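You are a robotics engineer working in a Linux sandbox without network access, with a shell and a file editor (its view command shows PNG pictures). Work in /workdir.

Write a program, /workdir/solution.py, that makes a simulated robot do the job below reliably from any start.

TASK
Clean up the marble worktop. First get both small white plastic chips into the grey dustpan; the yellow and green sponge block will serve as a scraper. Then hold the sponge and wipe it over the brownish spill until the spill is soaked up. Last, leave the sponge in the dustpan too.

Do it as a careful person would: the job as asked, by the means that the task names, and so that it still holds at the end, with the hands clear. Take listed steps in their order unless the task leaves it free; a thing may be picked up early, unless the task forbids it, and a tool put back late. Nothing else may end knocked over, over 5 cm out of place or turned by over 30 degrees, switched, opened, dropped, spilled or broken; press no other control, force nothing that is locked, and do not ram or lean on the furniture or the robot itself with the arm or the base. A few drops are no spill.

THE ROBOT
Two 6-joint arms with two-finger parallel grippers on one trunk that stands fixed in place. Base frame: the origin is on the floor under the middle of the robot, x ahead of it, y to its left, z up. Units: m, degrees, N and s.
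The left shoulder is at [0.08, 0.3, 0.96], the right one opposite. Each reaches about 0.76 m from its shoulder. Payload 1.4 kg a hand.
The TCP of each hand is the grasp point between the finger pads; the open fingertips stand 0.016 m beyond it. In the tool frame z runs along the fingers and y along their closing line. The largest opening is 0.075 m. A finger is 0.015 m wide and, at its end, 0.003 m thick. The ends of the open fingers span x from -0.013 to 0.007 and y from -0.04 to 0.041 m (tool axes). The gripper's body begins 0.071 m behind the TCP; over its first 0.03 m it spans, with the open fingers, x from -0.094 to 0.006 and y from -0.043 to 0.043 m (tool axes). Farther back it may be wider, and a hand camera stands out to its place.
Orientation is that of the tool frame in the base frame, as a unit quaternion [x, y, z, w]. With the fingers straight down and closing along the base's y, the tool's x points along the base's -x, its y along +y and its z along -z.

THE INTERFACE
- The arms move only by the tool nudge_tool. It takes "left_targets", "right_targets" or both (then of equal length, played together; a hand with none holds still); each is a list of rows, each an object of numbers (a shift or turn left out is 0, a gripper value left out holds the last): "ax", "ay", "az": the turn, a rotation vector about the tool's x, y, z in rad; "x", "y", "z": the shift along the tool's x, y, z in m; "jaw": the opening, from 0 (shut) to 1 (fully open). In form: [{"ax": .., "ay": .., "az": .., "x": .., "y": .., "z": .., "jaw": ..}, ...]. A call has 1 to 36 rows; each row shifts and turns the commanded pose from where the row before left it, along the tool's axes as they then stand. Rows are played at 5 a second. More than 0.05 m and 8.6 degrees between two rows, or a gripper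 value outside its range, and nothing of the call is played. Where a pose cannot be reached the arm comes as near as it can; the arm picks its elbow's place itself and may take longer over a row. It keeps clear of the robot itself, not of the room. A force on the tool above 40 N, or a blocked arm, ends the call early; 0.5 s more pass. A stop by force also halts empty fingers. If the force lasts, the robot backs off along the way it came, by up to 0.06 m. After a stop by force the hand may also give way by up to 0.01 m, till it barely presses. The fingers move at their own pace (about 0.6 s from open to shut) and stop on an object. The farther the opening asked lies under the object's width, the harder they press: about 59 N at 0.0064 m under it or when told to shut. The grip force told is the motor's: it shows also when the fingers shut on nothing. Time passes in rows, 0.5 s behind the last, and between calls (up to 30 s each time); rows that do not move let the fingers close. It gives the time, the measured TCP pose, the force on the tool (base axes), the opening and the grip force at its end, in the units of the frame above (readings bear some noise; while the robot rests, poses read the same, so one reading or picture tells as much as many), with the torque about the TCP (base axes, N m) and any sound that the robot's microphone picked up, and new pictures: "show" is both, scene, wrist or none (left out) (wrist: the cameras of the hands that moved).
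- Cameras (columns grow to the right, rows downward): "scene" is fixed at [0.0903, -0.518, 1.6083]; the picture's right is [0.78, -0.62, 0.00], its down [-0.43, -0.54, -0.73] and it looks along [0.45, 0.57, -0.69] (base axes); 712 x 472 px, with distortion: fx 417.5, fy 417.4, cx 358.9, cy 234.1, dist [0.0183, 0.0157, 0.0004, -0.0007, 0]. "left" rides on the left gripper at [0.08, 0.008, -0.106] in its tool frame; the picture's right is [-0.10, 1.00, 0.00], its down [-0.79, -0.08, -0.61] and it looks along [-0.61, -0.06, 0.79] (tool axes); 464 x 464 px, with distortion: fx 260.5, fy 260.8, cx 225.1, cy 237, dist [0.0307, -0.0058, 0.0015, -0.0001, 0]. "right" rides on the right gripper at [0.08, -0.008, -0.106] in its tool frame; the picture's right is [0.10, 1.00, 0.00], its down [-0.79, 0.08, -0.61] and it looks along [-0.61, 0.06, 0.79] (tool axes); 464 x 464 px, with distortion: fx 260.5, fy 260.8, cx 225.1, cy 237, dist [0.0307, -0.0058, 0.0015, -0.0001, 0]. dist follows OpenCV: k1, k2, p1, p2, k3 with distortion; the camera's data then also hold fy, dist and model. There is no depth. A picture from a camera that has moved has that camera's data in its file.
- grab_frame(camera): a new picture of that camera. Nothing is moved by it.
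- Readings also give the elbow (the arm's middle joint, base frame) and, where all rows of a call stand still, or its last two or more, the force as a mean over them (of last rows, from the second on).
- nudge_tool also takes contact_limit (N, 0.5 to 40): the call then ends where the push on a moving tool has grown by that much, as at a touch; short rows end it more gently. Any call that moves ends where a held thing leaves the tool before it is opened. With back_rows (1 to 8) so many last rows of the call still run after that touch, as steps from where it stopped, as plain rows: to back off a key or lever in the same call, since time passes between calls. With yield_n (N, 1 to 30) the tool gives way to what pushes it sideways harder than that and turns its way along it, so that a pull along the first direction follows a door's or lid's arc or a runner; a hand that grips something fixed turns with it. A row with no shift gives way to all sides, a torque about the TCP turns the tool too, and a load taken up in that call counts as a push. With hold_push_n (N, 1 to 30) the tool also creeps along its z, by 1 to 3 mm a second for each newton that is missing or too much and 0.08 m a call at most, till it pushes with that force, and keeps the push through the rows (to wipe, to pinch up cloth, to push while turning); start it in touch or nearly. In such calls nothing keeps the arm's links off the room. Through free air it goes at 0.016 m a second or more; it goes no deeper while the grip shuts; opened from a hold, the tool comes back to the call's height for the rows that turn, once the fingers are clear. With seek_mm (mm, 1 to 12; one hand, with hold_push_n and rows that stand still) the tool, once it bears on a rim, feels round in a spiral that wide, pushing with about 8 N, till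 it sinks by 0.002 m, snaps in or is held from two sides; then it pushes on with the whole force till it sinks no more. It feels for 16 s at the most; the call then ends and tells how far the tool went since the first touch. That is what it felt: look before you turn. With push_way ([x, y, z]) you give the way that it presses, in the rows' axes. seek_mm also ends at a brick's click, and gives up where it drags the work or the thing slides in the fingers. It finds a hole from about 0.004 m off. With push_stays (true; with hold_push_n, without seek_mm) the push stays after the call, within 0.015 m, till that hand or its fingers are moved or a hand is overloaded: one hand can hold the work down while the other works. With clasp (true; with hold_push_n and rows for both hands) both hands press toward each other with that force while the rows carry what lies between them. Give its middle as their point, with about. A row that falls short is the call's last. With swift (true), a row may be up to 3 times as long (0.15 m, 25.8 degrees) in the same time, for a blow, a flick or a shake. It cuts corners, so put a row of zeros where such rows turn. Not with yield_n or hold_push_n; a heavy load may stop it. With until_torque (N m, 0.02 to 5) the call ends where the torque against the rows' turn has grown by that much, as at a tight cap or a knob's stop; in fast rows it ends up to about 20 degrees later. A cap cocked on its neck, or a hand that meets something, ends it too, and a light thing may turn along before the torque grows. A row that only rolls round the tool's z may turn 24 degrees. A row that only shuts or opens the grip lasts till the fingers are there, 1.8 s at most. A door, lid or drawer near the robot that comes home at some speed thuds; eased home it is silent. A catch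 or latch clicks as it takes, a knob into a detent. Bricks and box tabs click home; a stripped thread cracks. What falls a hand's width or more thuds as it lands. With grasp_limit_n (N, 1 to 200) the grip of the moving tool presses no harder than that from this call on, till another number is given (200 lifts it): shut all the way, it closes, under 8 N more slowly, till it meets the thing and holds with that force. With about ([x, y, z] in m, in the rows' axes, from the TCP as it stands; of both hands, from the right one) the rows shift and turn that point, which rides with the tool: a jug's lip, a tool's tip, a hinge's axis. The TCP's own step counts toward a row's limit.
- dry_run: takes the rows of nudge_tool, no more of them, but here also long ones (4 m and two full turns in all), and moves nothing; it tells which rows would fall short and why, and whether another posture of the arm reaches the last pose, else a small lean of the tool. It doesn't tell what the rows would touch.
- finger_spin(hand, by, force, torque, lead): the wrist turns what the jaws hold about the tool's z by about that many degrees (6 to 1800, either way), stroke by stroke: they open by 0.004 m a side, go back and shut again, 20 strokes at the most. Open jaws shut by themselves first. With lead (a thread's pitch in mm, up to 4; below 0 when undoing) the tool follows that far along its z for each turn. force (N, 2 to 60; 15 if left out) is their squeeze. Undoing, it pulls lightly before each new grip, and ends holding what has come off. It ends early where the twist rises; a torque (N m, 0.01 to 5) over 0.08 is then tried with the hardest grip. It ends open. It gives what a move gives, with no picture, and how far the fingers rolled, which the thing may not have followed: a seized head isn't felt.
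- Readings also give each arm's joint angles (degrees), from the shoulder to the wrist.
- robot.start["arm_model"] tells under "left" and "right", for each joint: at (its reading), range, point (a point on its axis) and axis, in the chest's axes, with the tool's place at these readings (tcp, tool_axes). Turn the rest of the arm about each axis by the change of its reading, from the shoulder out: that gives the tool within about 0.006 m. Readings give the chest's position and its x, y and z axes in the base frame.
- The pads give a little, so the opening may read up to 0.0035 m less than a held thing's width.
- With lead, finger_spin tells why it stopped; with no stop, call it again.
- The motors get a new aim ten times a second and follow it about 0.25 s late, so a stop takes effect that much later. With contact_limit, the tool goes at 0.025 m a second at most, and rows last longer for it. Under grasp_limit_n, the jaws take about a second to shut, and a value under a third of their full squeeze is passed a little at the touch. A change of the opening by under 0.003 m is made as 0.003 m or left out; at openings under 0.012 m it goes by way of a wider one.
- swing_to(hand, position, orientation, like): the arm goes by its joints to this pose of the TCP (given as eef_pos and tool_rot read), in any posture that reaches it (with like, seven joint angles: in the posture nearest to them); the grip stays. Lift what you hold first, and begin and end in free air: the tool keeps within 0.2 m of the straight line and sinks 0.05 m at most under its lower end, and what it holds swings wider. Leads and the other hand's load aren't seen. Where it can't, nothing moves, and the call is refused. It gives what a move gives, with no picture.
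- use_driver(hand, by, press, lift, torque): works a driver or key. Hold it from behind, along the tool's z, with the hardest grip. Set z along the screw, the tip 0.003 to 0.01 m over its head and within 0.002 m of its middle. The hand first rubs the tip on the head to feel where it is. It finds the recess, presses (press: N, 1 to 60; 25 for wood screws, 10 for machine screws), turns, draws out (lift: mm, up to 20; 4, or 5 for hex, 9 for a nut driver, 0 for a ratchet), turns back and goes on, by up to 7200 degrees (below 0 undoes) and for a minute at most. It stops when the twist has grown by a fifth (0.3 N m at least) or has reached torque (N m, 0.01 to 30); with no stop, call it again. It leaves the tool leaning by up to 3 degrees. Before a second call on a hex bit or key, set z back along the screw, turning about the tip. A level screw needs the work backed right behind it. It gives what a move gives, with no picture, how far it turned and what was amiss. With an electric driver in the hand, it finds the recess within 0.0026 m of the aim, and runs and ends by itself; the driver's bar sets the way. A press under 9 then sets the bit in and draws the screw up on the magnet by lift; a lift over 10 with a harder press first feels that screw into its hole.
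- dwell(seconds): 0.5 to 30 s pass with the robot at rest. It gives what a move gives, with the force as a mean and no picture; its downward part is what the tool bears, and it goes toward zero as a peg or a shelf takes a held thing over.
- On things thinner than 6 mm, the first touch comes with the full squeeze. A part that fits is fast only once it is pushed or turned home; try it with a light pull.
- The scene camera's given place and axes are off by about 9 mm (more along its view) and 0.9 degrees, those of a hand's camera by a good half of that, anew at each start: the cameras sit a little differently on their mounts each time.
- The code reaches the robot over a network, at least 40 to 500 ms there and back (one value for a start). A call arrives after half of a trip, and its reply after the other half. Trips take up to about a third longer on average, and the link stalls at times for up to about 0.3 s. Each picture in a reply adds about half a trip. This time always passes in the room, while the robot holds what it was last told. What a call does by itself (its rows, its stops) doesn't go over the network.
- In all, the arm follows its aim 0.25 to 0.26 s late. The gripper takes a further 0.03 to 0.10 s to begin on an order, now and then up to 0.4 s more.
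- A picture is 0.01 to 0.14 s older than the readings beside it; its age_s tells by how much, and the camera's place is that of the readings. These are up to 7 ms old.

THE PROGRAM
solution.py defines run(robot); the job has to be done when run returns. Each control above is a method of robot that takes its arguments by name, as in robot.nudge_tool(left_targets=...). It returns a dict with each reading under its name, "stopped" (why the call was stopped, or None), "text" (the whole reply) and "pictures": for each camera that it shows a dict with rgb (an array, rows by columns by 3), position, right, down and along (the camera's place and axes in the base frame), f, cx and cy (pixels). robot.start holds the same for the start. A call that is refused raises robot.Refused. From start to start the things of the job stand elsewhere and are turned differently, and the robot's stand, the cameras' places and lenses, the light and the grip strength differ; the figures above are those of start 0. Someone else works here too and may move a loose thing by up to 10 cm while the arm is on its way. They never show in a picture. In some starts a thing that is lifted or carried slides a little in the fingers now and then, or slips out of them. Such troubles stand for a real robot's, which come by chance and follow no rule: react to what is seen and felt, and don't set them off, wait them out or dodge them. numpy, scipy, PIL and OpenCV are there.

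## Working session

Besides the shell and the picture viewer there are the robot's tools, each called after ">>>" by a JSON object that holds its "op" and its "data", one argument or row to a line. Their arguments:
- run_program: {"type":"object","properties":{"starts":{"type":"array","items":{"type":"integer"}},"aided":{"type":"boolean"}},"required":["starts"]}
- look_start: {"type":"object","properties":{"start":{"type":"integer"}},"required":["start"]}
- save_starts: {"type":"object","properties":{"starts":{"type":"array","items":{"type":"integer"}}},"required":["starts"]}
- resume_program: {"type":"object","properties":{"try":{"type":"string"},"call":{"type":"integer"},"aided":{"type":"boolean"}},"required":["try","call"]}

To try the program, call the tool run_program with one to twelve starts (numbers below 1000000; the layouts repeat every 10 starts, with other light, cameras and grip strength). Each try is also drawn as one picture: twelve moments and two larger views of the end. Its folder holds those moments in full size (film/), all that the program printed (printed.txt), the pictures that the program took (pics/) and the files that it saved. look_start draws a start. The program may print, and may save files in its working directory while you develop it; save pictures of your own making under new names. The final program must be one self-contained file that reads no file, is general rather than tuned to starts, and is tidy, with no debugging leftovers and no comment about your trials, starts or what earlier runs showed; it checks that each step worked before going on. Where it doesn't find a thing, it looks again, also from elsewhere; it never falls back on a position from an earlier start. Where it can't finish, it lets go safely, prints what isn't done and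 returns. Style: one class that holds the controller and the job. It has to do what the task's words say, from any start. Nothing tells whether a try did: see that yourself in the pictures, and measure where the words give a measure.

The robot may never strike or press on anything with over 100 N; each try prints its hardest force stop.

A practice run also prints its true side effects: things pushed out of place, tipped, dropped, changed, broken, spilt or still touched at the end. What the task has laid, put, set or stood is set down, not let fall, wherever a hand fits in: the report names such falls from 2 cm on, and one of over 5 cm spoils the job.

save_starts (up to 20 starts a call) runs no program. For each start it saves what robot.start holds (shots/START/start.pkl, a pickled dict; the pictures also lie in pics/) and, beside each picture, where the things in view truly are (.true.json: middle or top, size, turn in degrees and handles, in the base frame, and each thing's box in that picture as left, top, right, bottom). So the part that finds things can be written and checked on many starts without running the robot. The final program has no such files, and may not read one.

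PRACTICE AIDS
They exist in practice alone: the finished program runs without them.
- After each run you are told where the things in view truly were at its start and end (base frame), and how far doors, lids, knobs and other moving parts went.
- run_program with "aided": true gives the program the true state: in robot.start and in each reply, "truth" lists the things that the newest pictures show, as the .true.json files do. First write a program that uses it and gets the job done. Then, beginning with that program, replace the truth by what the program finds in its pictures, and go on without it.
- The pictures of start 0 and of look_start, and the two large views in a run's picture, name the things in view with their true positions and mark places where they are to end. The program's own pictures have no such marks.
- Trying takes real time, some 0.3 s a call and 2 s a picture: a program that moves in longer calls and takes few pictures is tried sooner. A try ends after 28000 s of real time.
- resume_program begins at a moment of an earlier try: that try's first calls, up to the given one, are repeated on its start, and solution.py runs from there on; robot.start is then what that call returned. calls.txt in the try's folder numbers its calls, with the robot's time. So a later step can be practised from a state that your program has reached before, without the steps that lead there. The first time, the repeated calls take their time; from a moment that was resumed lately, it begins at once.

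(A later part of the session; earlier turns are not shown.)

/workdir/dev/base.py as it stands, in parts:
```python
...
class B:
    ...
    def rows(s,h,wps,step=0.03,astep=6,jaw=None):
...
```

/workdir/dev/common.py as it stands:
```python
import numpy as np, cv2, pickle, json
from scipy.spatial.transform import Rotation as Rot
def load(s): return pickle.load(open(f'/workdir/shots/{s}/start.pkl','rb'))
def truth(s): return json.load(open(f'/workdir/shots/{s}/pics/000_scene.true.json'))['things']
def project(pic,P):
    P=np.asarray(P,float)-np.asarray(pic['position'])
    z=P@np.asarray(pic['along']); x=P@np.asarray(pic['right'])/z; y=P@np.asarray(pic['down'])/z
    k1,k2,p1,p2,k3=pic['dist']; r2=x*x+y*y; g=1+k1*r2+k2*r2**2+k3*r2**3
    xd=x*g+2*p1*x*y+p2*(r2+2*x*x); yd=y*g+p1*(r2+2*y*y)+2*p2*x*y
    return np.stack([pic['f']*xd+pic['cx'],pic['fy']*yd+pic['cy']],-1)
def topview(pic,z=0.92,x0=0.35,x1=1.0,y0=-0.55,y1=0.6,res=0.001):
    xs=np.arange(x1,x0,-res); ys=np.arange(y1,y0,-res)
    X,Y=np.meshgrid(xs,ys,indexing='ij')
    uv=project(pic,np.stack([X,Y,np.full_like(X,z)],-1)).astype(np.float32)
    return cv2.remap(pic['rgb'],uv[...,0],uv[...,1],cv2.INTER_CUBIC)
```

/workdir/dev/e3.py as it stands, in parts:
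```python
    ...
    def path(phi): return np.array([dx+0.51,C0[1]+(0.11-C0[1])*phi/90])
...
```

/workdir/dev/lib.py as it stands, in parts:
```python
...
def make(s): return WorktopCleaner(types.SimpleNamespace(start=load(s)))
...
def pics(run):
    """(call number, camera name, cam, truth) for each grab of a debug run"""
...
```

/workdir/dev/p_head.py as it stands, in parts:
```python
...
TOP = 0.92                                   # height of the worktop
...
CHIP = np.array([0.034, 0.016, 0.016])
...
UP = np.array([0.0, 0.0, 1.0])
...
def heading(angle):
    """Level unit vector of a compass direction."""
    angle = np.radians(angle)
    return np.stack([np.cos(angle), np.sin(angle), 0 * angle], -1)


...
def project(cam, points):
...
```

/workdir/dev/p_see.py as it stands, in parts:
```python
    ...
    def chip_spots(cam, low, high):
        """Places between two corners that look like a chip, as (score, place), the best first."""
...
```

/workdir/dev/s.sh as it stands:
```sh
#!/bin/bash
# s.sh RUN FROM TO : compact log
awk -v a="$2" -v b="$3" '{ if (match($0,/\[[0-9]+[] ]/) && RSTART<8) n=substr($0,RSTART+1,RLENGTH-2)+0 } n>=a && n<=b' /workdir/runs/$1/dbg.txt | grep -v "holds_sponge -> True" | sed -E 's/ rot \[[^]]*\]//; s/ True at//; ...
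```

>>> {"op": "run_program", "data": {
  "starts": [1,9,0,2]
}}

```text
start 1: the program ran to its end; ended at 385 s after 239 calls; force stops 0; side effects: dustpan was pushed out of place; picture: runs/014_start1/film.png
truly, at the start (base frame, m): corner block middle [0.636, -0.285, 0.928], turned 59.0 degrees; dustpan middle [0.678, -0.06, 0.952], turned -180.0 degrees; corner block middle [0.546, -0.377, 0.928], turned 39.0 degrees; sponge middle [0.571, 0.269, 0.936]; work glove middle [0.796, 0.323, 0.929]; work glove middle [0.83, -0.23, 0.929]
truly, at the end (base frame, m): corner block middle [0.607, -0.045, 0.932], turned -48.0 degrees; dustpan middle [0.601, 0.051, 0.952], turned -101.0 degrees; corner block middle [0.598, -0.012, 0.932], turned 18.0 degrees; sponge middle [0.518, -0.118, 0.939]
truly, parts that move: worktop drill direction switch slides from -4 (shut) to 4 (open) mm: 4 at the start, 4 to 4 on the way, 4 at the end; worktop drill trigger slides from 0 (shut) to 7 (open) mm: -0 at the start, -0 to -0 on the way, -0 at the end; top near drawer runner slides from 0 (shut) to 400 (open) mm: 0 at the start, 0 to 0 on the way, 0 at the end
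undone 3 {'take_sponge': 4, 'scrape_once': 2, 'lift_pan_along': 2, 'wipe ': 0, 'holds_sponge -> False': 0, 'locate_sponge': 0, 'topple': 0} !! 2 ["Stopped: the hand can't get over the sponge. Not done: scrape the chips into the dustpan and put it back; wipe up the spill; leave the sponge in the dustpan."]

start 9: the program ran to its end; ended at 356 s after 239 calls; force stops 0; side effects: dustpan was pushed out of place; picture: runs/014_start9/film.png
truly, at the start (base frame, m): corner block middle [0.597, -0.217, 0.928], turned -141.0 degrees; dustpan middle [0.628, -0.06, 0.952], turned -180.0 degrees; corner block middle [0.63, -0.27, 0.928], turned -66.0 degrees; sponge middle [0.526, 0.254, 0.936]; work glove middle [0.746, 0.323, 0.929]
truly, at the end (base frame, m): corner block middle [0.565, 0.009, 0.932], turned 71.0 degrees; dustpan middle [0.542, 0.058, 0.952], turned -91.0 degrees; corner block middle [0.486, -0.002, 0.932], turned -98.0 degrees; sponge middle [0.467, -0.126, 0.938]
truly, parts that move: worktop drill direction switch slides from -4 (shut) to 4 (open) mm: 4 at the start, 4 to 4 on the way, 4 at the end; worktop drill trigger slides from 0 (shut) to 7 (open) mm: -0 at the start, -0 to -0 on the way, -0 at the end; middle near drawer runner slides from 0 (shut) to 400 (open) mm: 0 at the start, 0 to 0 on the way, 0 at the end
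undone 3 {'take_sponge': 4, 'scrape_once': 2, 'lift_pan_along': 2, 'wipe ': 0, 'holds_sponge -> False': 0, 'locate_sponge': 0, 'topple': 0} !! 1 ["Stopped: the hand can't get over the sponge. Not done: scrape the chips into the dustpan and put it back; wipe up the spill; leave the sponge in the dustpan."]

start 0: the program ran to its end; ended at 853 s after 543 calls; force stops 0; side effects: none; picture: runs/014_start0/film.png
truly, at the start (base frame, m): corner block middle [0.648, -0.13, 0.928], turned 149.0 degrees; dustpan middle [0.628, 0.04, 0.952], turned -180.0 degrees; corner block middle [0.648, -0.298, 0.928], turned 171.0 degrees; sponge middle [0.528, 0.438, 0.936]; top near drawer runner middle [0.705, -0.356, 0.818], slid to 0.0 (shut 0.0, open 0.4)
truly, at the end (base frame, m): corner block middle [0.569, 0.034, 0.932], turned 103.0 degrees; dustpan middle [0.64, 0.031, 0.952], turned -179.0 degrees; corner block middle [0.588, 0.049, 0.932], turned 117.0 degrees; sponge middle [0.507, 0.453, 0.936]
truly, parts that move: top near drawer runner slides from 0 (shut) to 400 (open) mm: 0 at the start, 0 to 0 on the way, 0 at the end; worktop drill trigger slides from 0 (shut) to 7 (open) mm: -0 at the start, -0 to -0 on the way, -0 at the end; worktop drill direction switch slides from -4 (shut) to 4 (open) mm: 4 at the start, 4 to 4 on the way, 4 at the end; middle near drawer runner slides from 0 (shut) to 400 (open) mm: 0 at the start, 0 to 0 on the way, 0 at the end
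undone 3 {'take_sponge': 8, 'scrape_once': 2, 'lift_pan_along': 12, 'wipe ': 0, 'holds_sponge -> False': 0, 'locate_sponge': 0, 'topple': 0} !! 0 ["Stopped: a chip won't stay in the dustpan. Not done: scrape the chips into the dustpan and put it back; wipe up the spill; leave the sponge in the dustpan."]

start 2: the program ran to its end; ended at 615 s after 314 calls; force stops 0; side effects: none; picture: runs/014_start2/film.png
truly, at the start (base frame, m): corner block middle [0.584, -0.17, 0.928], turned 69.0 degrees; dustpan middle [0.628, -0.01, 0.952], turned -180.0 degrees; corner block middle [0.619, -0.295, 0.928], turned -41.0 degrees; sponge middle [0.587, 0.327, 0.936]; work glove middle [0.746, 0.373, 0.929]
truly, at the end (base frame, m): corner block middle [0.596, -0.01, 0.932], turned -62.0 degrees; dustpan middle [0.626, -0.016, 0.952], turned 179.0 degrees; corner block middle [0.578, 0.028, 0.932], turned -1.0 degrees; sponge middle [0.539, -0.04, 0.941]
truly, parts that move: worktop drill trigger slides from 0 (shut) to 7 (open) mm: -0 at the start, -0 to -0 on the way, -0 at the end; worktop drill direction switch slides from -4 (shut) to 4 (open) mm: 4 at the start, 4 to 4 on the way, 4 at the end
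undone 0 {'take_sponge': 5, 'scrape_once': 2, 'lift_pan_along': 4, 'wipe ': 2, 'holds_sponge -> False': 0, 'locate_sponge': 0, 'topple': 0} !! 1 []
```

```bash
cd /workdir/dev && ./s.sh 014_start1 185 240 | head -120
```

```text
 [185] r [0.583 -0.166 0.945] err [-16. -8. -0.] F [-7.0, -5.3, 5.2] w 0.0338
 [186] r [0.608 -0.078 0.947] err [9. -6. 3.] F [-8.7, -6.9, 1.4] w 0.0296
 [187] r False at [0.598 -0.077 0.956] err [-10. 21. -27.] F [-14.4, -6.0, -4.0] w 0.0294
 [188] r [0.581 -0.083 0.979] err [-2. -0. -12.] F [-5.0, -2.7, -2.5] w 0.0294
 [190] l [0.546 0.075 0.979] err [1. 0. -17.] F [1.2, -1.4, 0.4] w 0.0068
 [191] l [0.543 0.076 0.99] err [-2. 1. -5.] F [-5.1, 2.3, -4.7] w 0.0068
 [192] l [0.167 0.531 1.021] err [1. 5. -4.] F [2.8, 3.3, 3.6] w 0.0068
 [193] jaws -> 0.0749 
 [193 323s] lookout right <(12, 3)>
 [194] r [0.547 -0.447 0.975] err [-0. -0. -8.] F [2.7, -0.7, 1.3] w 0.0294
 [195] r [0.548 -0.447 0.98] err [0. -0. 0.] F [10.5, -3.4, 2.0] w 0.0294
 [197] find_pan -> [0.586 -0.005 81.75] 0.63 
 [197] chips_in -> ([0.607 -0.043 0.92], [0.599 -0.011 0.92]) 
[197] handover_spot -> [0.519 -0.11 -30.] 
[197 328s] place_sponge right 0.5193 -0.11 -30
 [198] r [0.547 -0.446 1.032] err [-1. 1. 7.] F [-8.8, 3.5, -5.0] w 0.0294
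 [199] r [0.504 -0.103 1.028] err [-4. 1. 3.] F [-8.8, -8.1, -5.5] w 0.0294
 [200] r [0.51 -0.103 0.968] err [1. 1. -8.] F [-0.9, -1.4, -1.9] w 0.0294
 [202] r [0.509 -0.105 0.959] err [0. -1. -0.] F [6.2, 5.3, 2.0] w 0.0294
 [203] r [0.51 -0.104 0.948] err [1. -0. 2.] F [5.3, 4.3, 1.8] w 0.0294
 [203 336s] let_go right
 [204] jaws -> 0.0749 
 [205] r [0.507 -0.105 1.004] err [-1. -1. 9.] F [-5.9, -5.6, -3.2] w 0.0749
 [206] sight_sponge -> {at=[0.516 -0.115 0.92], yaw=-31.98, lean=[0.064 -0.022], standing=False, whole=True, misfit=0.002669, doubt=0.0031} 
[207] r [0.509 -0.105 1.025] err [1. 0. -0.] F [-5.4, -5.3, -4.4] w 0.0749
[208] r [0.167 -0.526 1.029] err [1. 0. 4.] F [2.8, -2.5, 3.4] w 0.0749
[208 345s] place_sponge left 0.5593 0.45 10
 [208 345s] take_sponge left (36, 42, 30, 45)
 [209] l [0.485 -0.088 1.031] err [1. 1. 6.] F [-8.2, 9.1, -5.6] w 0.0749
 [210] l [0.494 -0.098 1.] err [-1. 0. 0.] F [-8.3, 8.9, -5.6] w 0.0749
 [211] l [0.495 -0.099 0.989] err [0. -1. -6.] F [3.0, -2.3, 1.3] w 0.0749
 [212] sight_sponge -> {at=[0.512 -0.135 0.924], yaw=149.9, lean=[0.062 -0.005], standing=False, whole=True, misfit=0.002949, doubt=0.003382} 
 [213] l [0.476 -0.082 1.022] err [3. -3. -3.] F [5.8, -4.7, 2.1] w 0.0749
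 [214] l [0.456 -0.084 1.02] err [-4. 1. -5.] F [-2.6, 2.7, -3.3] w 0.0749
 [215] l [0.48 -0.105 0.996] err [-1. 1. 11.] F [-10.1, 9.1, -5.9] w 0.0749
 [216] l [0.481 -0.107 0.977] err [-0. -1. -3.] F [2.1, -2.1, 1.5] w 0.0749
 [217] sight_sponge -> {at=[0.514 -0.133 0.922], yaw=-29.53, lean=[-0.002 -0.001], standing=False, whole=True, misfit=0.003149, doubt=0.003152} 
 [218] l [0.462 -0.087 1.016] err [3. -1. -9.] F [-1.8, 1.7, -3.8] w 0.0749
 [219] l [0.46 -0.082 1.031] err [-2. 2. 6.] F [-6.9, 6.3, -6.2] w 0.0749
 [220] l [0.485 -0.105 0.994] err [1. -1. 9.] F [-10.1, 8.5, -4.9] w 0.0749
 [221] l [0.482 -0.103 0.973] err [-2. 1. -7.] F [-7.6, 8.9, -4.3] w 0.0749
 [222] sight_sponge -> {at=[0.514 -0.133 0.922], yaw=150.5, lean=[-0.001 -0.], standing=False, whole=True, misfit=0.00312, doubt=0.003075} 
 [223] l [0.463 -0.084 1.018] err [3. -2. -7.] F [-1.5, 1.4, -3.0] w 0.0749
 [224] l [0.461 -0.082 1.03] err [-1. 2. 5.] F [-0.5, 0.2, -0.2] w 0.0749
 [225] l [0.484 -0.104 0.995] err [-0. 1. 10.] F [-9.5, 9.6, -4.7] w 0.0749
 [226] l [0.484 -0.105 0.981] err [1. -1. 1.] F [-8.7, 8.0, -3.7] w 0.0749
 [227] sight_sponge -> {at=[0.513 -0.135 0.922], yaw=150.1, lean=[-0.011 -0.001], standing=False, whole=True, misfit=0.003131, doubt=0.003115} 
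 [228] l [0.464 -0.086 1.016] err [1. -2. -10.] F [6.6, -6.4, 3.6] w 0.0749
 [229] l [0.46 -0.083 1.021] err [-1. 1. -4.] F [1.6, -1.3, -0.7] w 0.0749
 [230] l [0.48 -0.102 0.996] err [-2. 3. 11.] F [1.3, -1.1, 0.4] w 0.0749
 [231] l [0.484 -0.106 0.978] err [1. -1. -2.] F [-7.3, 7.8, -3.8] w 0.0749
 [232] sight_sponge -> {at=[0.511 -0.134 0.923], yaw=150.1, lean=[-0.001 -0.], standing=False, whole=True, misfit=0.002741, doubt=0.002729} 
 [233] l [0.465 -0.088 1.018] err [3. -3. -7.] F [8.4, -7.4, 4.4] w 0.0749
 [234] l [0.46 -0.085 1.029] err [1. -0. 4.] F [5.5, -6.3, 3.4] w 0.0749
 [235] l [0.479 -0.104 1.006] err [-2. 1. 6.] F [-9.1, 9.3, -7.1] w 0.0749
 [236] l [0.479 -0.106 1.] err [-2. -0. 5.] F [-7.7, 9.4, -3.8] w 0.0749
 [237] sight_sponge -> {at=[0.513 -0.139 0.924], yaw=150, lean=[-0.003 0.001], standing=False, whole=True, misfit=0.003161, doubt=0.003144} 
Stopped: the hand can't get over the sponge. Not done: scrape the chips into the dustpan and put it back; wipe up the spill; leave the sponge in the d
[238] l [0.457 -0.084 1.014] err [-1. 1. -11.] F [2.0, -1.7, 2.1] w 0.0749
[239] l [0.167 0.53 1.018] err [1. 3. -7.] F [1.4, 1.5, 1.6] w 0.0749
mounts {'left': array([0. , 0.001, 0.001]), 'right': array([0.003, -0.001, -0.002])} leans {'left': array([1.667, 2.553, -2.295]), 'right': array([8.0
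```

```bash
cd /workdir/dev && grep -n "chips_in\|move_pan\|scrape_once\|find_pan" ../runs/014_start0/dbg.txt | cut -c1-170 | head -70
```

```text
33:[34] find_pan -> [ 0.573  0.04  -0.5  ] 0.79 
34:[35] chips_in -> ([ 0.66  -0.301  0.92 ], [ 0.658 -0.13   0.92 ])  
60:[58 68s] move_pan 
63: [61] find_pan -> [0.575 0.04  0.   ] 0.78 
67: [64] find_pan -> [ 0.573  0.04  -0.5  ] 0.77 
82: [78] find_pan -> [ 0.504  0.068 50.389] 0.74 
86: [81] find_pan -> [ 0.504  0.069 50.639] 0.66 
102: [96] find_pan -> [ 0.55   0.097 87.5  ] 0.72 
104:[97] chips_in -> ([ 0.66  -0.301  0.92 ], [ 0.657 -0.131  0.92 ])  
143:[132] find_pan -> [ 0.545  0.098 87.25 ] 0.72 
162:[150] find_pan -> [ 0.545  0.097 87.25 ] 0.73 
163:[150] chips_in -> ([ 0.65  -0.301  0.92 ], [ 0.648 -0.131  0.92 ])  
164:[150 209s] scrape_once
194: [178] find_pan -> [ 0.545  0.097 87.25 ] 0.72 
195: [178] chips_in -> ([0.52  0.106 0.92 ], [ 0.648 -0.131  0.92 ])  
196:[178 260s] scrape_once
226: [206] find_pan -> [ 0.545  0.097 87.25 ] 0.72 
227: [206] chips_in -> ([0.537 0.084 0.92 ], [0.52  0.106 0.92 ])  
270:[242 363s] move_pan 
273: [245] find_pan -> [ 0.545  0.097 87.25 ] 0.73 
276: [248] find_pan -> [ 0.545  0.097 87.25 ] 0.62 
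291: [262] find_pan -> [ 0.493  0.065 38.278] 0.68 
294: [265] find_pan -> [ 0.497  0.068 38.278] 0.60 
309: [279] find_pan -> [0.58 0.03 1.  ] 0.77 
310:[280] chips_in -> ([0.567 0.037 0.92 ], [ 0.708 -0.036  0.92 ])  
311:[280 429s] move_pan 
312: [281] find_pan -> [0.58 0.03 1.25] 0.77 
316: [284] find_pan -> [0.58 0.03 1.25] 0.77 
331: [298] find_pan -> [ 0.5    0.083 50.694] 0.69 
335: [301] find_pan -> [ 0.5    0.083 50.694] 0.67 
350: [315] find_pan -> [ 0.541  0.095 87.5  ] 0.72 
352:[316] chips_in -> ([0.517 0.103 0.92 ], [0.533 0.083 0.92 ])  
389:[349] find_pan -> [ 0.541  0.095 87.5  ] 0.70 
415:[372 573s] move_pan 
418: [375] find_pan -> [ 0.541  0.095 87.5  ] 0.71 
421: [378] find_pan -> [ 0.54   0.095 87.5  ] 0.63 
436: [392] find_pan -> [ 0.492  0.07  38.139] 0.68 
439: [395] find_pan -> [ 0.495  0.073 37.889] 0.62 
454: [409] find_pan -> [ 0.578  0.03  -0.5  ] 0.76 
455:[410] chips_in -> ([0.569 0.041 0.92 ], [ 0.538 -0.108  0.92 ])  
456:[410 640s] move_pan 
457: [411] find_pan -> [0.58  0.034 0.75 ] 0.76 
461: [414] find_pan -> [0.58  0.033 0.75 ] 0.77 
477: [429] find_pan -> [ 0.493  0.083 49.972] 0.70 
481: [432] find_pan -> [ 0.496  0.086 49.972] 0.66 
496: [446] find_pan -> [ 0.54  0.1  87.25] 0.71 
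498:[447] chips_in -> ([0.534 0.09  0.92 ], [0.52  0.111 0.92 ])  
536:[481] find_pan -> [ 0.539  0.1   87.25 ] 0.69 
563:[505 786s] move_pan 
566: [508] find_pan -> [ 0.539  0.1   87.25 ] 0.70 
569: [511] find_pan -> [ 0.539  0.1   87.25 ] 0.61 
584: [525] find_pan -> [ 0.491  0.066 38.028] 0.67 
587: [528] find_pan -> [ 0.491  0.069 38.778] 0.60 
602: [542] find_pan -> [0.581 0.032 1.25 ] 0.77 
603:[543] chips_in -> ([0.571 0.035 0.92 ], [ 0.709 -0.034  0.92 ])  
```

View /workdir/runs/014_start1/film.png

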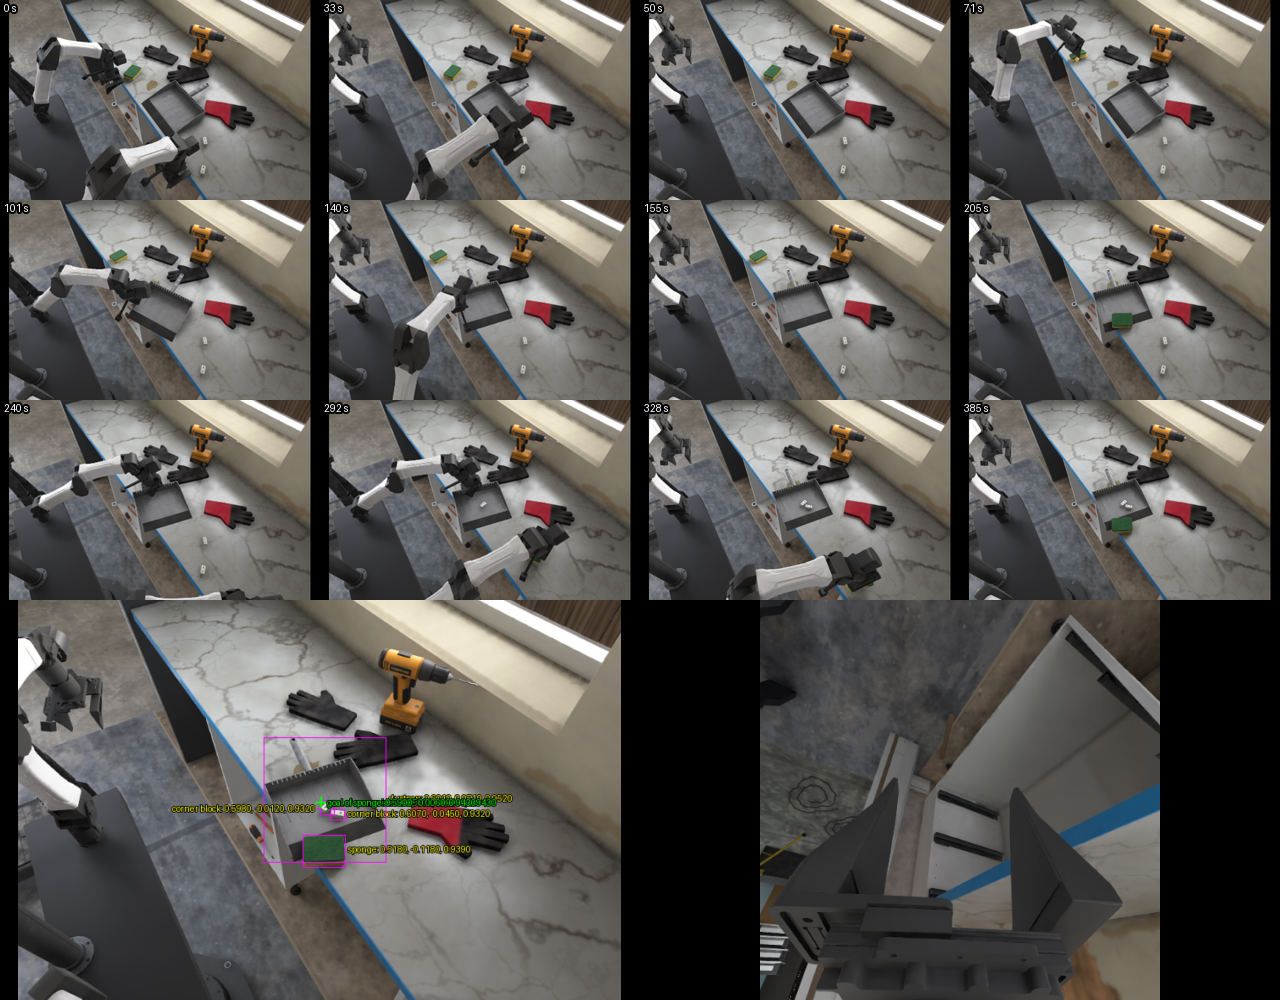

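```bash
cd /workdir/dev && ./s.sh 014_start9 195 220 | cut -c1-130 | head -40; grep -n "handover_spot\|sight_sponge" ../runs/014_start9/dbg.txt | cut -c1-120 | head -20; cat lib.py a6.py; ls ../runs/014_start0/pics | grep scene | tr '\n' ' '
```

```text
 [195] r [0.5 -0.447 0.98] err [3. -0. -0.] F [6.4, -2.0, 1.5] w 0.037
 [197] find_pan -> [0.541 -0.012 90.] 0.75 
 [197] chips_in -> ([0.568 0.006 0.92], [0.489 -0.005 0.92]) 
[197] handover_spot -> [0.469 -0.13 -15.] 
[197 303s] place_sponge right 0.469 -0.13 -15
 [198] r [0.499 -0.446 1.015] err [-1. 1. -6.] F [-1.9, 1.1, -3.5] w 0.037
 [199] r [0.457 -0.128 1.025] err [-1. -1. 4.] F [-5.3, -4.0, -4.2] w 0.037
 [200] r [0.458 -0.125 0.981] err [1. 2. 9.] F [0.5, 1.0, 2.0] w 0.037
 [202] r [0.457 -0.127 0.956] err [-0. -0. 0.] F [-4.5, -2.6, -0.2] w 0.037
 [203] r [0.459 -0.126 0.945] err [2. 1. 2.] F [0.8, 1.2, 2.3] w 0.037
 [203 311s] let_go right
 [204] jaws -> 0.0749 
 [205] r [0.458 -0.129 0.985] err [-1. -1. -10.] F [-0.4, 0.3, -2.0] w 0.0749
 [206] sight_sponge -> {at=[0.47 -0.133 0.92], yaw=165.2, lean=[-0.008 0.006], standing=False, whole=True, misfit=0.002034, doubt=
[207] r [0.457 -0.128 1.029] err [-0. 1. 4.] F [-2.3, -2.3, -2.7] w 0.0749
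[208] r [0.165 -0.528 1.025] err [-0. -1. 0.] F [1.8, -1.8, 1.7] w 0.0749
[208 319s] place_sponge left 0.509 0.45 10
 [208 319s] take_sponge left (36, 42, 30, 22)
 [209] l [0.437 -0.102 1.028] err [-4. 1. 3.] F [-7.5, 8.1, -5.4] w 0.0749
 [210] l [0.451 -0.117 1.023] err [0. -4. 3.] F [2.8, -2.9, 1.9] w 0.0749
 [211] l [0.451 -0.113 1.] err [-0. 0. -15.] F [1.9, -2.3, 0.1] w 0.0749
 [212] sight_sponge -> {at=[0.468 -0.134 0.92], yaw=166.6, lean=[-0.018 0.008], standing=False, whole=True, misfit=0.002681, doubt
 [213] l [0.442 -0.104 1.024] err [2. -1. -1.] F [-0.8, 1.4, -3.2] w 0.0749
 [214] l [0.448 -0.112 1.044] err [-2. 2. 19.] F [2.9, -4.4, 2.9] w 0.0749
 [215] l [0.449 -0.113 1.015] err [-0. 1. -5.] F [5.2, -5.1, 4.2] w 0.0749
 [216] l [0.45 -0.115 1.004] err [0. -1. -11.] F [4.3, -5.1, 1.4] w 0.0749
 [217] sight_sponge -> {at=[0.466 -0.136 0.92], yaw=-13.64, lean=[0.002 0.001], standing=False, whole=True, misfit=0.002699, doubt
 [218] l [0.443 -0.106 1.031] err [3. -2. 6.] F [2.2, -2.0, 2.2] w 0.0749
 [219] l [0.445 -0.113 1.035] err [-2. 3. 10.] F [-8.8, 10.8, -6.9] w 0.0749
 [220] l [0.447 -0.115 1.02] err [-1. 1. -0.] F [-7.2, 8.0, -4.1] w 0.0749
23: [24] sight_sponge -> {at=[0.527 0.253 0.92 ], yaw=178.6, lean=[0.002 0.005], standing=False, whole=True, misfit=0.00
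36:  [36] sight_sponge -> {at=[0.527 0.255 0.92 ], yaw=-0.9326, lean=[0.001 0.001], standing=False, whole=True, misfit=0
38:  [38] sight_sponge -> {at=[0.527 0.255 0.92 ], yaw=-1.107, lean=[0.    0.001], standing=False, whole=True, misfit=0.
52: [51] sight_sponge -> {at=[0.515 0.451 0.92 ], yaw=189.5, lean=[-0.013  0.003], standing=False, whole=True, misfit=0.
57: [54] handover_spot -> [  0.473  -0.135 -15.   ]  
77: [72] handover_spot -> [  0.473  -0.135 -15.   ]  
97: [89] handover_spot -> [  0.473  -0.135 -15.   ]  
99:[91] handover_spot -> [  0.473  -0.13  -15.   ]  
105:  [95] sight_sponge -> {at=[0.514 0.449 0.92 ], yaw=9.35, lean=[-0.004 -0.003], standing=False, whole=True, misfit=0
107:  [97] sight_sponge -> {at=[0.515 0.448 0.919], yaw=8.637, lean=[0.001 0.004], standing=False, whole=True, misfit=0.
123: [112] sight_sponge -> {at=[ 0.475 -0.135  0.92 ], yaw=-16.35, lean=[-0.017 -0.019], standing=False, whole=True, mis
131: [119] sight_sponge -> {at=[ 0.478 -0.135  0.92 ], yaw=163.6, lean=[-0.057 -0.034], standing=False, whole=True, misf
141: [129] sight_sponge -> {at=[ 0.479 -0.138  0.92 ], yaw=-16.96, lean=[-0.005  0.001], standing=False, whole=True, mis
145: [133] sight_sponge -> {at=[ 0.479 -0.135  0.919], yaw=-16.91, lean=[0. 0.], standing=False, whole=True, misfit=0.00
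147: [135] sight_sponge -> {at=[ 0.478 -0.133  0.919], yaw=-16.79, lean=[0. 0.], standing=False, whole=True, misfit=0.00
149: [137] sight_sponge -> {at=[ 0.478 -0.133  0.919], yaw=-16.76, lean=[0.    0.001], standing=False, whole=True, misfi
220:[197] handover_spot -> [  0.469  -0.13  -15.   ]  
231: [206] sight_sponge -> {at=[ 0.47  -0.133  0.92 ], yaw=165.2, lean=[-0.008  0.006], standing=False, whole=True, misf
239:  [212] sight_sponge -> {at=[ 0.468 -0.134  0.92 ], yaw=166.6, lean=[-0.018  0.008], standing=False, whole=True, mis
244:  [217] sight_sponge -> {at=[ 0.466 -0.136  0.92 ], yaw=-13.64, lean=[0.002 0.001], standing=False, whole=True, misf
import types,time,pickle,sys,os
D='/workdir/dev/'
exec(''.join(open(D+f).read()+'\n' for f in ('p_head.py','p_move.py','p_see.py','p_job.py') if os.path.exists(D+f)))
from common import load,truth
np.set_printoptions(precision=3,suppress=True,linewidth=200)
def make(s): return WorktopCleaner(types.SimpleNamespace(start=load(s)))
import glob,json
def pics(run):
    """(call number, camera name, cam, truth) for each grab of a debug run"""
    log=pickle.load(open(run+'/log.pkl','rb')); files=[f for f in sorted(glob.glob(run+'/pics/*.png'),key=lambda f:int(os.path.basename(f).split('_')[0])) if not os.path.basename(f).startswith('000')]
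    st={}; out=[]; it=iter(files)
    for e in log:
        if e[0]=='move': st=e[4]
        else: out.append((e[1],e[2],{**e[3],'rgb':cv2.imread(next(it))[...,::-1].copy()},e[4],st))
    return out
# change detection look: a6.py RUN refcall call...
import sys; sys.path.insert(0,'/workdir/dev')
from lib import *
run=sys.argv[1]; P={p[0]:p for p in pics('/workdir/runs/'+run) if p[1]=='scene'}
j=make(0); ref=P[int(sys.argv[2])][2]; rows=[]
for n in map(int,sys.argv[3:]):
    cam=P[n][2]
    d=(log_colours(cam)-log_colours(ref)).mean(2); d=cv2.GaussianBlur(d,(0,0),0.8)
    bg=cv2.medianBlur(np.clip(d*200+128,0,255).astype(np.uint8),21).astype(np.float32); h=d-(bg-128)/200
    c=project(cam,[0.55,-0.12,TOP]).astype(int); s=np.s_[max(c[1]-100,0):max(c[1]-100,0)+200,c[0]-140:c[0]+140]
    rows.append(np.hstack([cam['rgb'][s],np.dstack([np.clip(h*500+128,0,255)]*3)[s]]))
    print(n,[(t['centre'],t['tilt']) for t in P[n][3] if t['name']=='corner block'])
cv2.imwrite('/tmp/v.png',cv2.resize(np.vstack(rows).astype(np.uint8)[...,::-1],None,fx=2,fy=2))
000_scene.json 000_scene.png 008_scene.json 008_scene.png 024_scene.json 024_scene.png 038_scene.json 038_scene.png 039_scene.json 039_scene.png 040_scene.json 040_scene.png 041_scene.json 041_scene.png 042_scene.json 042_scene.png 043_scene.json 043_scene.png 072_scene.json 072_scene.png 076_scene.json 076_scene.png 093_scene.json 093_scene.png 097_scene.json 097_scene.png 115_scene.json 115_scene.png 116_scene.json 116_scene.png 117_scene.json 117_scene.png 145_scene.json 145_scene.png 153_scene.json 153_scene.png 154_scene.json 154_scene.png 155_scene.json 155_scene.png 156_scene.json 156_scene.png 175_scene.json 175_scene.png 206_scene.json 206_scene.png 237_scene.json 237_scene.png 278_scene.json 278_scene.png 281_scene.json 281_scene.png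 296_scene.json 296_scene.png 299_scene.json 299_scene.png 314_scene.json 314_scene.png 315_scene.json 315_scene.png 316_scene.json 316_scene.png 319_scene.json 319_scene.png 333_scene.json 333_scene.png 336_scene.json 336_scene.png 351_scene.json 351_scene.png 352_scene.json 352_scene.png 353_scene.json 353_scene.png 377_scene.json 377_scene.png 384_scene.json 384_scene.png 385_scene.json 385_scene.png 386_scene.json 386_scene.png 387_scene.json 387_scene.png 413_scene.json 413_scene.png 416_scene.json 416_scene.png 430_scene.json 430_scene.png 433_scene.json 433_scene.png 447_scene.json 447_scene.png 448_scene.json 448_scene.png 449_scene.json 449_scene.png 452_scene.json 452_scene.png 467_scene.json 467_scene.png 470_scene.json 470_scene.png 484_scene.json 484_scene.png 485_scene.json 485_scene.png 486_scene.json 486_scene.png 510_scene.json 510_scene.png 517_scene.json 517_scene.png 518_scene.json 518_scene.png 519_scene.json 519_scene.png 520_scene.json 520_scene.png 546_scene.json 546_scene.png 549_scene.json 549_scene.png 563_scene.json 563_scene.png 566_scene.json 566_scene.png 580_scene.json 580_scene.png 581_scene.json 581_scene.png 
```

```bash
cd /workdir/dev && cat > a7.py <<'E'
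# a7.py RUN call... : crop around pan with chip spots
import sys; sys.path.insert(0,'/workdir/dev')
from lib import *
run=sys.argv[1]; P={p[0]:p for p in pics('/workdir/runs/'+run) if p[1]=='scene'}
j=make(int(run.split('start')[1])%10); rows=[]
for n in map(int,sys.argv[2:]):
    cam=P[n][2]
    c=project(cam,[0.58,-0.03,TOP]).astype(int); x0,y0=max(c[0]-110,0),max(c[1]-90,0)
    im=cv2.resize(cam['rgb'][y0:y0+180,x0:x0+220],None,fx=3,fy=3,interpolation=cv2.INTER_CUBIC)
    sp=j.chip_spots(cam,(0.40,-0.55),(0.72,0.15))[:7]
    print(n,[(round(float(s),2),p[:2].round(3).tolist()) for s,p in sp])
    for s,p in sp:
        q=((project(cam,p+CHIP[2]*UP)-[x0,y0]+.5)*3).astype(int); cv2.putText(im,'%.2f'%s,(int(q[0])+8,int(q[1])-8),0,0.45,(255,0,0),1); cv2.circle(im,tuple(map(int,q)),2,(255,0,0),-1)
    rows.append(im)
cv2.imwrite('/tmp/v.png',np.hstack(rows)[...,::-1])
E
rm -f /tmp/v.png; python3 a7.py 014_start0 280 410
```

```text
280 [(0.46, [0.577, 0.06]), (0.32, [0.589, 0.082]), (0.24, [0.719, 0.149]), (0.14, [0.717, 0.136]), (0.13, [0.408, -0.361]), (0.05, [0.45, 0.128])]
410 [(0.5, [0.579, 0.063]), (0.29, [0.598, 0.081]), (0.13, [0.408, -0.361])]
```

View /tmp/v.png

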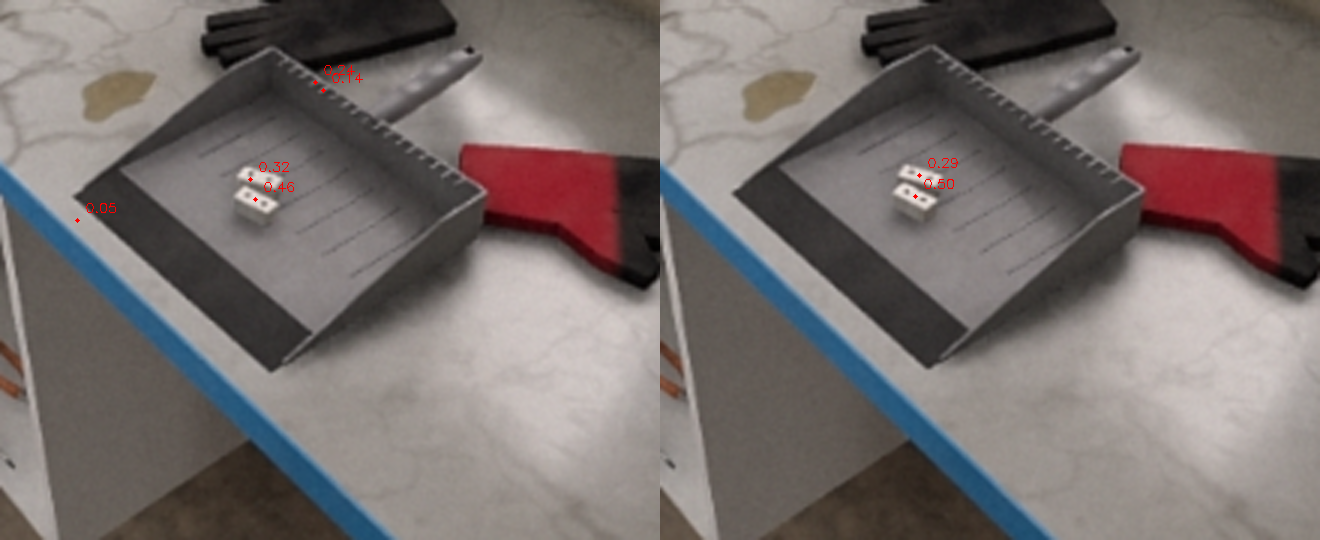

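```bash
cd /workdir/dev && grep -n "handover_spot\|sight_sponge" ../runs/014_start1/dbg.txt | cut -c1-100 | sed -n 5,22p; cat > t17.py <<'E'
import sys; sys.path.insert(0,'/workdir/dev')
from lib import *
from multiprocessing import Pool
def one(run):
    out=[]
    try: P=pics(run)
    except Exception as e: return out
    j=make(int(run.split('start')[1])%10); seen=set()
    for n,name,cam,tr,st in P:
        if name!='scene' or not tr: continue
        chips=[np.array(t['centre']) for t in tr if t['name']=='corner block']; pan=[t for t in tr if t['name']=='dustpan']
        if not pan or not any(c[2]>0.9305 for c in chips): continue
        key=tuple(np.round(np.ravel(chips),2))
        if key in seen: continue
        C=np.array(pan[0]['centre'])+0.0615*heading(pan[0]['yaw'])
        sp=j.chip_spots(cam,C[:2]-0.14,C[:2]+0.14)
        if not sp or sp[0][0]<0.35: continue
        seen.add(key)
        off=min((sp[0][1]-c for c in chips),key=lambda d:norm(d[:2]))
        if norm(off[:2])>0.04: continue
        for i,(s,p) in enumerate(sp[1:6],1):
            d=min(norm(p-q) for _,q in sp[:i])
            if d<0.035 and s>0.1:
                e=[norm((p-off-c)[:2]) for c in chips]; k=int(np.argmin(e))
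                taken=any(norm((q-off-chips[k])[:2])<e[k] for _,q in sp[:i])
                out.append((os.path.basename(run),n,round(float(s),2),round(d,3),round(min(e),3),'TRUE' if min(e)<0.012 and not taken else 'false'))
    return out
with Pool(8) as p: R=sum(p.map(one,sorted(glob.glob('/workdir/runs/0*_start*'))),[])
for r in sorted(R,key=lambda r:-r[2])[:50]: print(r)
E
python3 t17.py
```

```text
60: [59] handover_spot -> [  0.524  -0.105 -30.   ]  1.5s
61: [59] handover_spot -> [  0.524  -0.105 -30.   ]  1.1s
62: [59] handover_spot -> [  0.524  -0.105 -30.   ]  
81: [76] handover_spot -> [  0.524  -0.105 -30.   ]  1.6s
82: [76] handover_spot -> [  0.524  -0.105 -30.   ]  1.2s
83: [76] handover_spot -> [  0.524  -0.105 -30.   ]  1.0s
103: [94] handover_spot -> [  0.524  -0.105 -30.   ]  1.5s
104: [94] handover_spot -> [  0.524  -0.105 -30.   ]  1.2s
105: [94] handover_spot -> [  0.524  -0.105 -30.   ]  1.0s
107:[96] handover_spot -> [  0.524  -0.105 -30.   ]  1.3s
113:  [100] sight_sponge -> {at=[0.565 0.448 0.92 ], yaw=9.416, lean=[-0.007  0.005], standing=False
115:  [102] sight_sponge -> {at=[0.565 0.448 0.92 ], yaw=9.098, lean=[-0.     0.001], standing=False
131: [117] sight_sponge -> {at=[ 0.525 -0.117  0.929], yaw=149.6, lean=[-0.124  0.01 ], standing=Fal
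139: [124] sight_sponge -> {at=[ 0.533 -0.094  0.92 ], yaw=-29.75, lean=[-0.21   0.093], standing=Fa
149: [134] sight_sponge -> {at=[ 0.532 -0.096  0.92 ], yaw=148.4, lean=[-0.003  0.003], standing=Fal
151: [136] sight_sponge -> {at=[ 0.533 -0.094  0.919], yaw=-32.32, lean=[-0.001 -0.002], standing=Fa
225:[197] handover_spot -> [  0.519  -0.11  -30.   ]  
236: [206] sight_sponge -> {at=[ 0.516 -0.115  0.92 ], yaw=-31.98, lean=[ 0.064 -0.022], standing=Fa
('010_start8', 293, 0.49, np.float64(0.034), np.float64(0.001), 'TRUE')
('010_start8', 346, 0.49, np.float64(0.034), np.float64(0.003), 'TRUE')
('011_start3', 288, 0.49, np.float64(0.016), np.float64(0.0), 'TRUE')
('013_start7', 249, 0.49, np.float64(0.021), np.float64(0.021), 'false')
('010_start8', 362, 0.48, np.float64(0.032), np.float64(0.002), 'TRUE')
('009_start8', 146, 0.44, np.float64(0.024), np.float64(0.003), 'TRUE')
('013_start7', 324, 0.42, np.float64(0.017), np.float64(0.017), 'false')
('010_start8', 362, 0.41, np.float64(0.026), np.float64(0.129), 'false')
('010_start8', 362, 0.41, np.float64(0.014), np.float64(0.146), 'false')
('010_start8', 362, 0.41, np.float64(0.013), np.float64(0.154), 'false')
('011_start8', 272, 0.41, np.float64(0.027), np.float64(0.155), 'false')
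('013_start6', 383, 0.4, np.float64(0.015), np.float64(0.015), 'false')
('011_start9', 280, 0.38, np.float64(0.013), np.float64(0.148), 'false')
('013_start7', 307, 0.38, np.float64(0.022), np.float64(0.022), 'false')
('011_start8', 272, 0.37, np.float64(0.027), np.float64(0.188), 'false')
('013_start6', 383, 0.37, np.float64(0.027), np.float64(0.041), 'false')
('013_start7', 305, 0.37, np.float64(0.022), np.float64(0.022), 'false')
('013_start6', 377, 0.36, np.float64(0.016), np.float64(0.028), 'false')
('010_start0', 268, 0.32, np.float64(0.015), np.float64(0.184), 'false')
('011_start3', 184, 0.32, np.float64(0.015), np.float64(0.015), 'false')
('011_start3', 190, 0.32, np.float64(0.016), np.float64(0.016), 'false')
('011_start3', 188, 0.31, np.float64(0.016), np.float64(0.016), 'false')
('011_start3', 192, 0.31, np.float64(0.016), np.float64(0.016), 'false')
('013_start6', 269, 0.31, np.float64(0.016), np.float64(0.016), 'false')
('013_start6', 383, 0.31, np.float64(0.015), np.float64(0.055), 'false')
('009_start8', 150, 0.3, np.float64(0.024), np.float64(0.005), 'TRUE')
('013_start6', 245, 0.3, np.float64(0.016), np.float64(0.016), 'false')
('013_start6', 247, 0.3, np.float64(0.016), np.float64(0.016), 'false')
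('011_start6', 393, 0.29, np.float64(0.025), np.float64(0.025), 'false')
('011_start6', 446, 0.29, np.float64(0.024), np.float64(0.024), 'false')
('011_start6', 456, 0.29, np.float64(0.027), np.float64(0.027), 'false')
('011_start6', 463, 0.29, np.float64(0.028), np.float64(0.028), 'false')
('013_start6', 227, 0.29, np.float64(0.016), np.float64(0.016), 'false')
('013_start6', 249, 0.29, np.float64(0.015), np.float64(0.015), 'false')
('013_start6', 269, 0.29, np.float64(0.016), np.float64(0.016), 'false')
('013_start9', 268, 0.29, np.float64(0.017), np.float64(0.02), 'false')
('010_start0', 204, 0.28, np.float64(0.019), np.float64(0.019), 'false')
('010_start0', 252, 0.28, np.float64(0.019), np.float64(0.019), 'false')
('010_start0', 268, 0.28, np.float64(0.019), np.float64(0.019), 'false')
('011_start3', 188, 0.28, np.float64(0.015), np.float64(0.015), 'false')
('011_start3', 190, 0.28, np.float64(0.015), np.float64(0.015), 'false')
('011_start3', 192, 0.28, np.float64(0.015), np.float64(0.015), 'false')
('011_start9', 286, 0.28, np.float64(0.013), np.float64(0.151), 'false')
('013_start6', 227, 0.27, np.float64(0.016), np.float64(0.016), 'false')
('013_start6', 245, 0.27, np.float64(0.016), np.float64(0.016), 'false')
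('013_start6', 249, 0.27, np.float64(0.016), np.float64(0.016), 'false')
('013_start6', 383, 0.27, np.float64(0.013), np.float64(0.028), 'false')
('013_start6', 390, 0.27, np.float64(0.014), np.float64(0.134), 'false')
('013_start9', 187, 0.27, np.float64(0.015), np.float64(0.015), 'false')
('013_start9', 187, 0.27, np.float64(0.015), np.float64(0.018), 'false')
```

```bash
cd /workdir/dev && cat ed.py && cat t9.py && grep -n "tilt\|TILTS\|GRIP_BACK" p_*.py | grep -v "^p_see" | cut -c1-60 | wc -l
```

```text
class F:
    def __init__(s,name): s.name='/workdir/dev/'+name; s.s=open(s.name).read()
    def sub(s,a,b,n=1):
        assert a in s.s,a; s.s=s.s.replace(a,b) if n==0 else s.s.replace(a,b,n); return s
    def between(s,a,b,new):
        i=s.s.index(a); k=s.s.index(b,i) if b else len(s.s); s.s=s.s[:i]+new+s.s[k:]; return s
    def __enter__(s): return s
    def __exit__(s,t,*a):
        if t is None: open(s.name,'w').write(s.s)
from lib import *
import sys
for s in map(int,sys.argv[1:]):
    j=make(s); T=truth(s); j.edge=0.492 if s==1 else 0.442
    pan=[t for t in T if t['name']=='dustpan'][0]['centre']; home=np.array([pan[0]-0.0615+.007,pan[1]-.004,1]); j.pan=j.pan_home=home
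    a=np.linspace(0,360,200); j.spill=np.vstack([np.r_[home[:2],TOP]+[0,.204,0]+k*heading(a)*[.036,.029,0] for k in (.3,.6,.8,1)])
    j.chips=[np.r_[t['centre'][:2],TOP] for t in T if t['name']=='corner block']
    t0=time.time(); turned=j.scraping_station(); print(s,'turned',turned,'hand',j.handover_spot(turned),'%.1fs'%(time.time()-t0),j.tilts_for('left',*j.handover_spot(turned)),'final',j.tilts_for("left", *home[:2] - [0.028, -0.025], -15))
    for a,end in ((home,turned),(turned,home-[.008,.005,0])):
      if s in (0,1,2,9):
        j.pan=a
        for k in range(4):
            t0=time.time()
            yaws = np.linspace(j.pan[2], end[2], int(abs(end[2] - j.pan[2]) / 10) + 2)[1:-1]
            h,t,w=j.plan_pan_leg([j.pan,*map(j.station,yaws),end]); print('  leg',h,t,w[-1],'%.1fs'%(time.time()-t0)); j.pan=w[-1]
            if norm(j.pan-end)<1e-6: break
    j.pan=turned
    j.clutter=j.find_clutter(load(s)['pictures']['scene'],j.edge)
    for k in range(2):
        t0=time.time(); p=j.plan_stroke(42)
        print('   ',p[0],p[-7],p[-4],p[-1],'%.1fs'%(time.time()-t0))
        i=int(np.argmin([norm(x[:2]-p[1,:2]-0.043*heading(p[1,2]+90)[:2]) for x in j.chips])); j.chips[i]=np.r_[p[-1,:2],TOP]+0.043*heading(p[-1,2]+90)
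43
```

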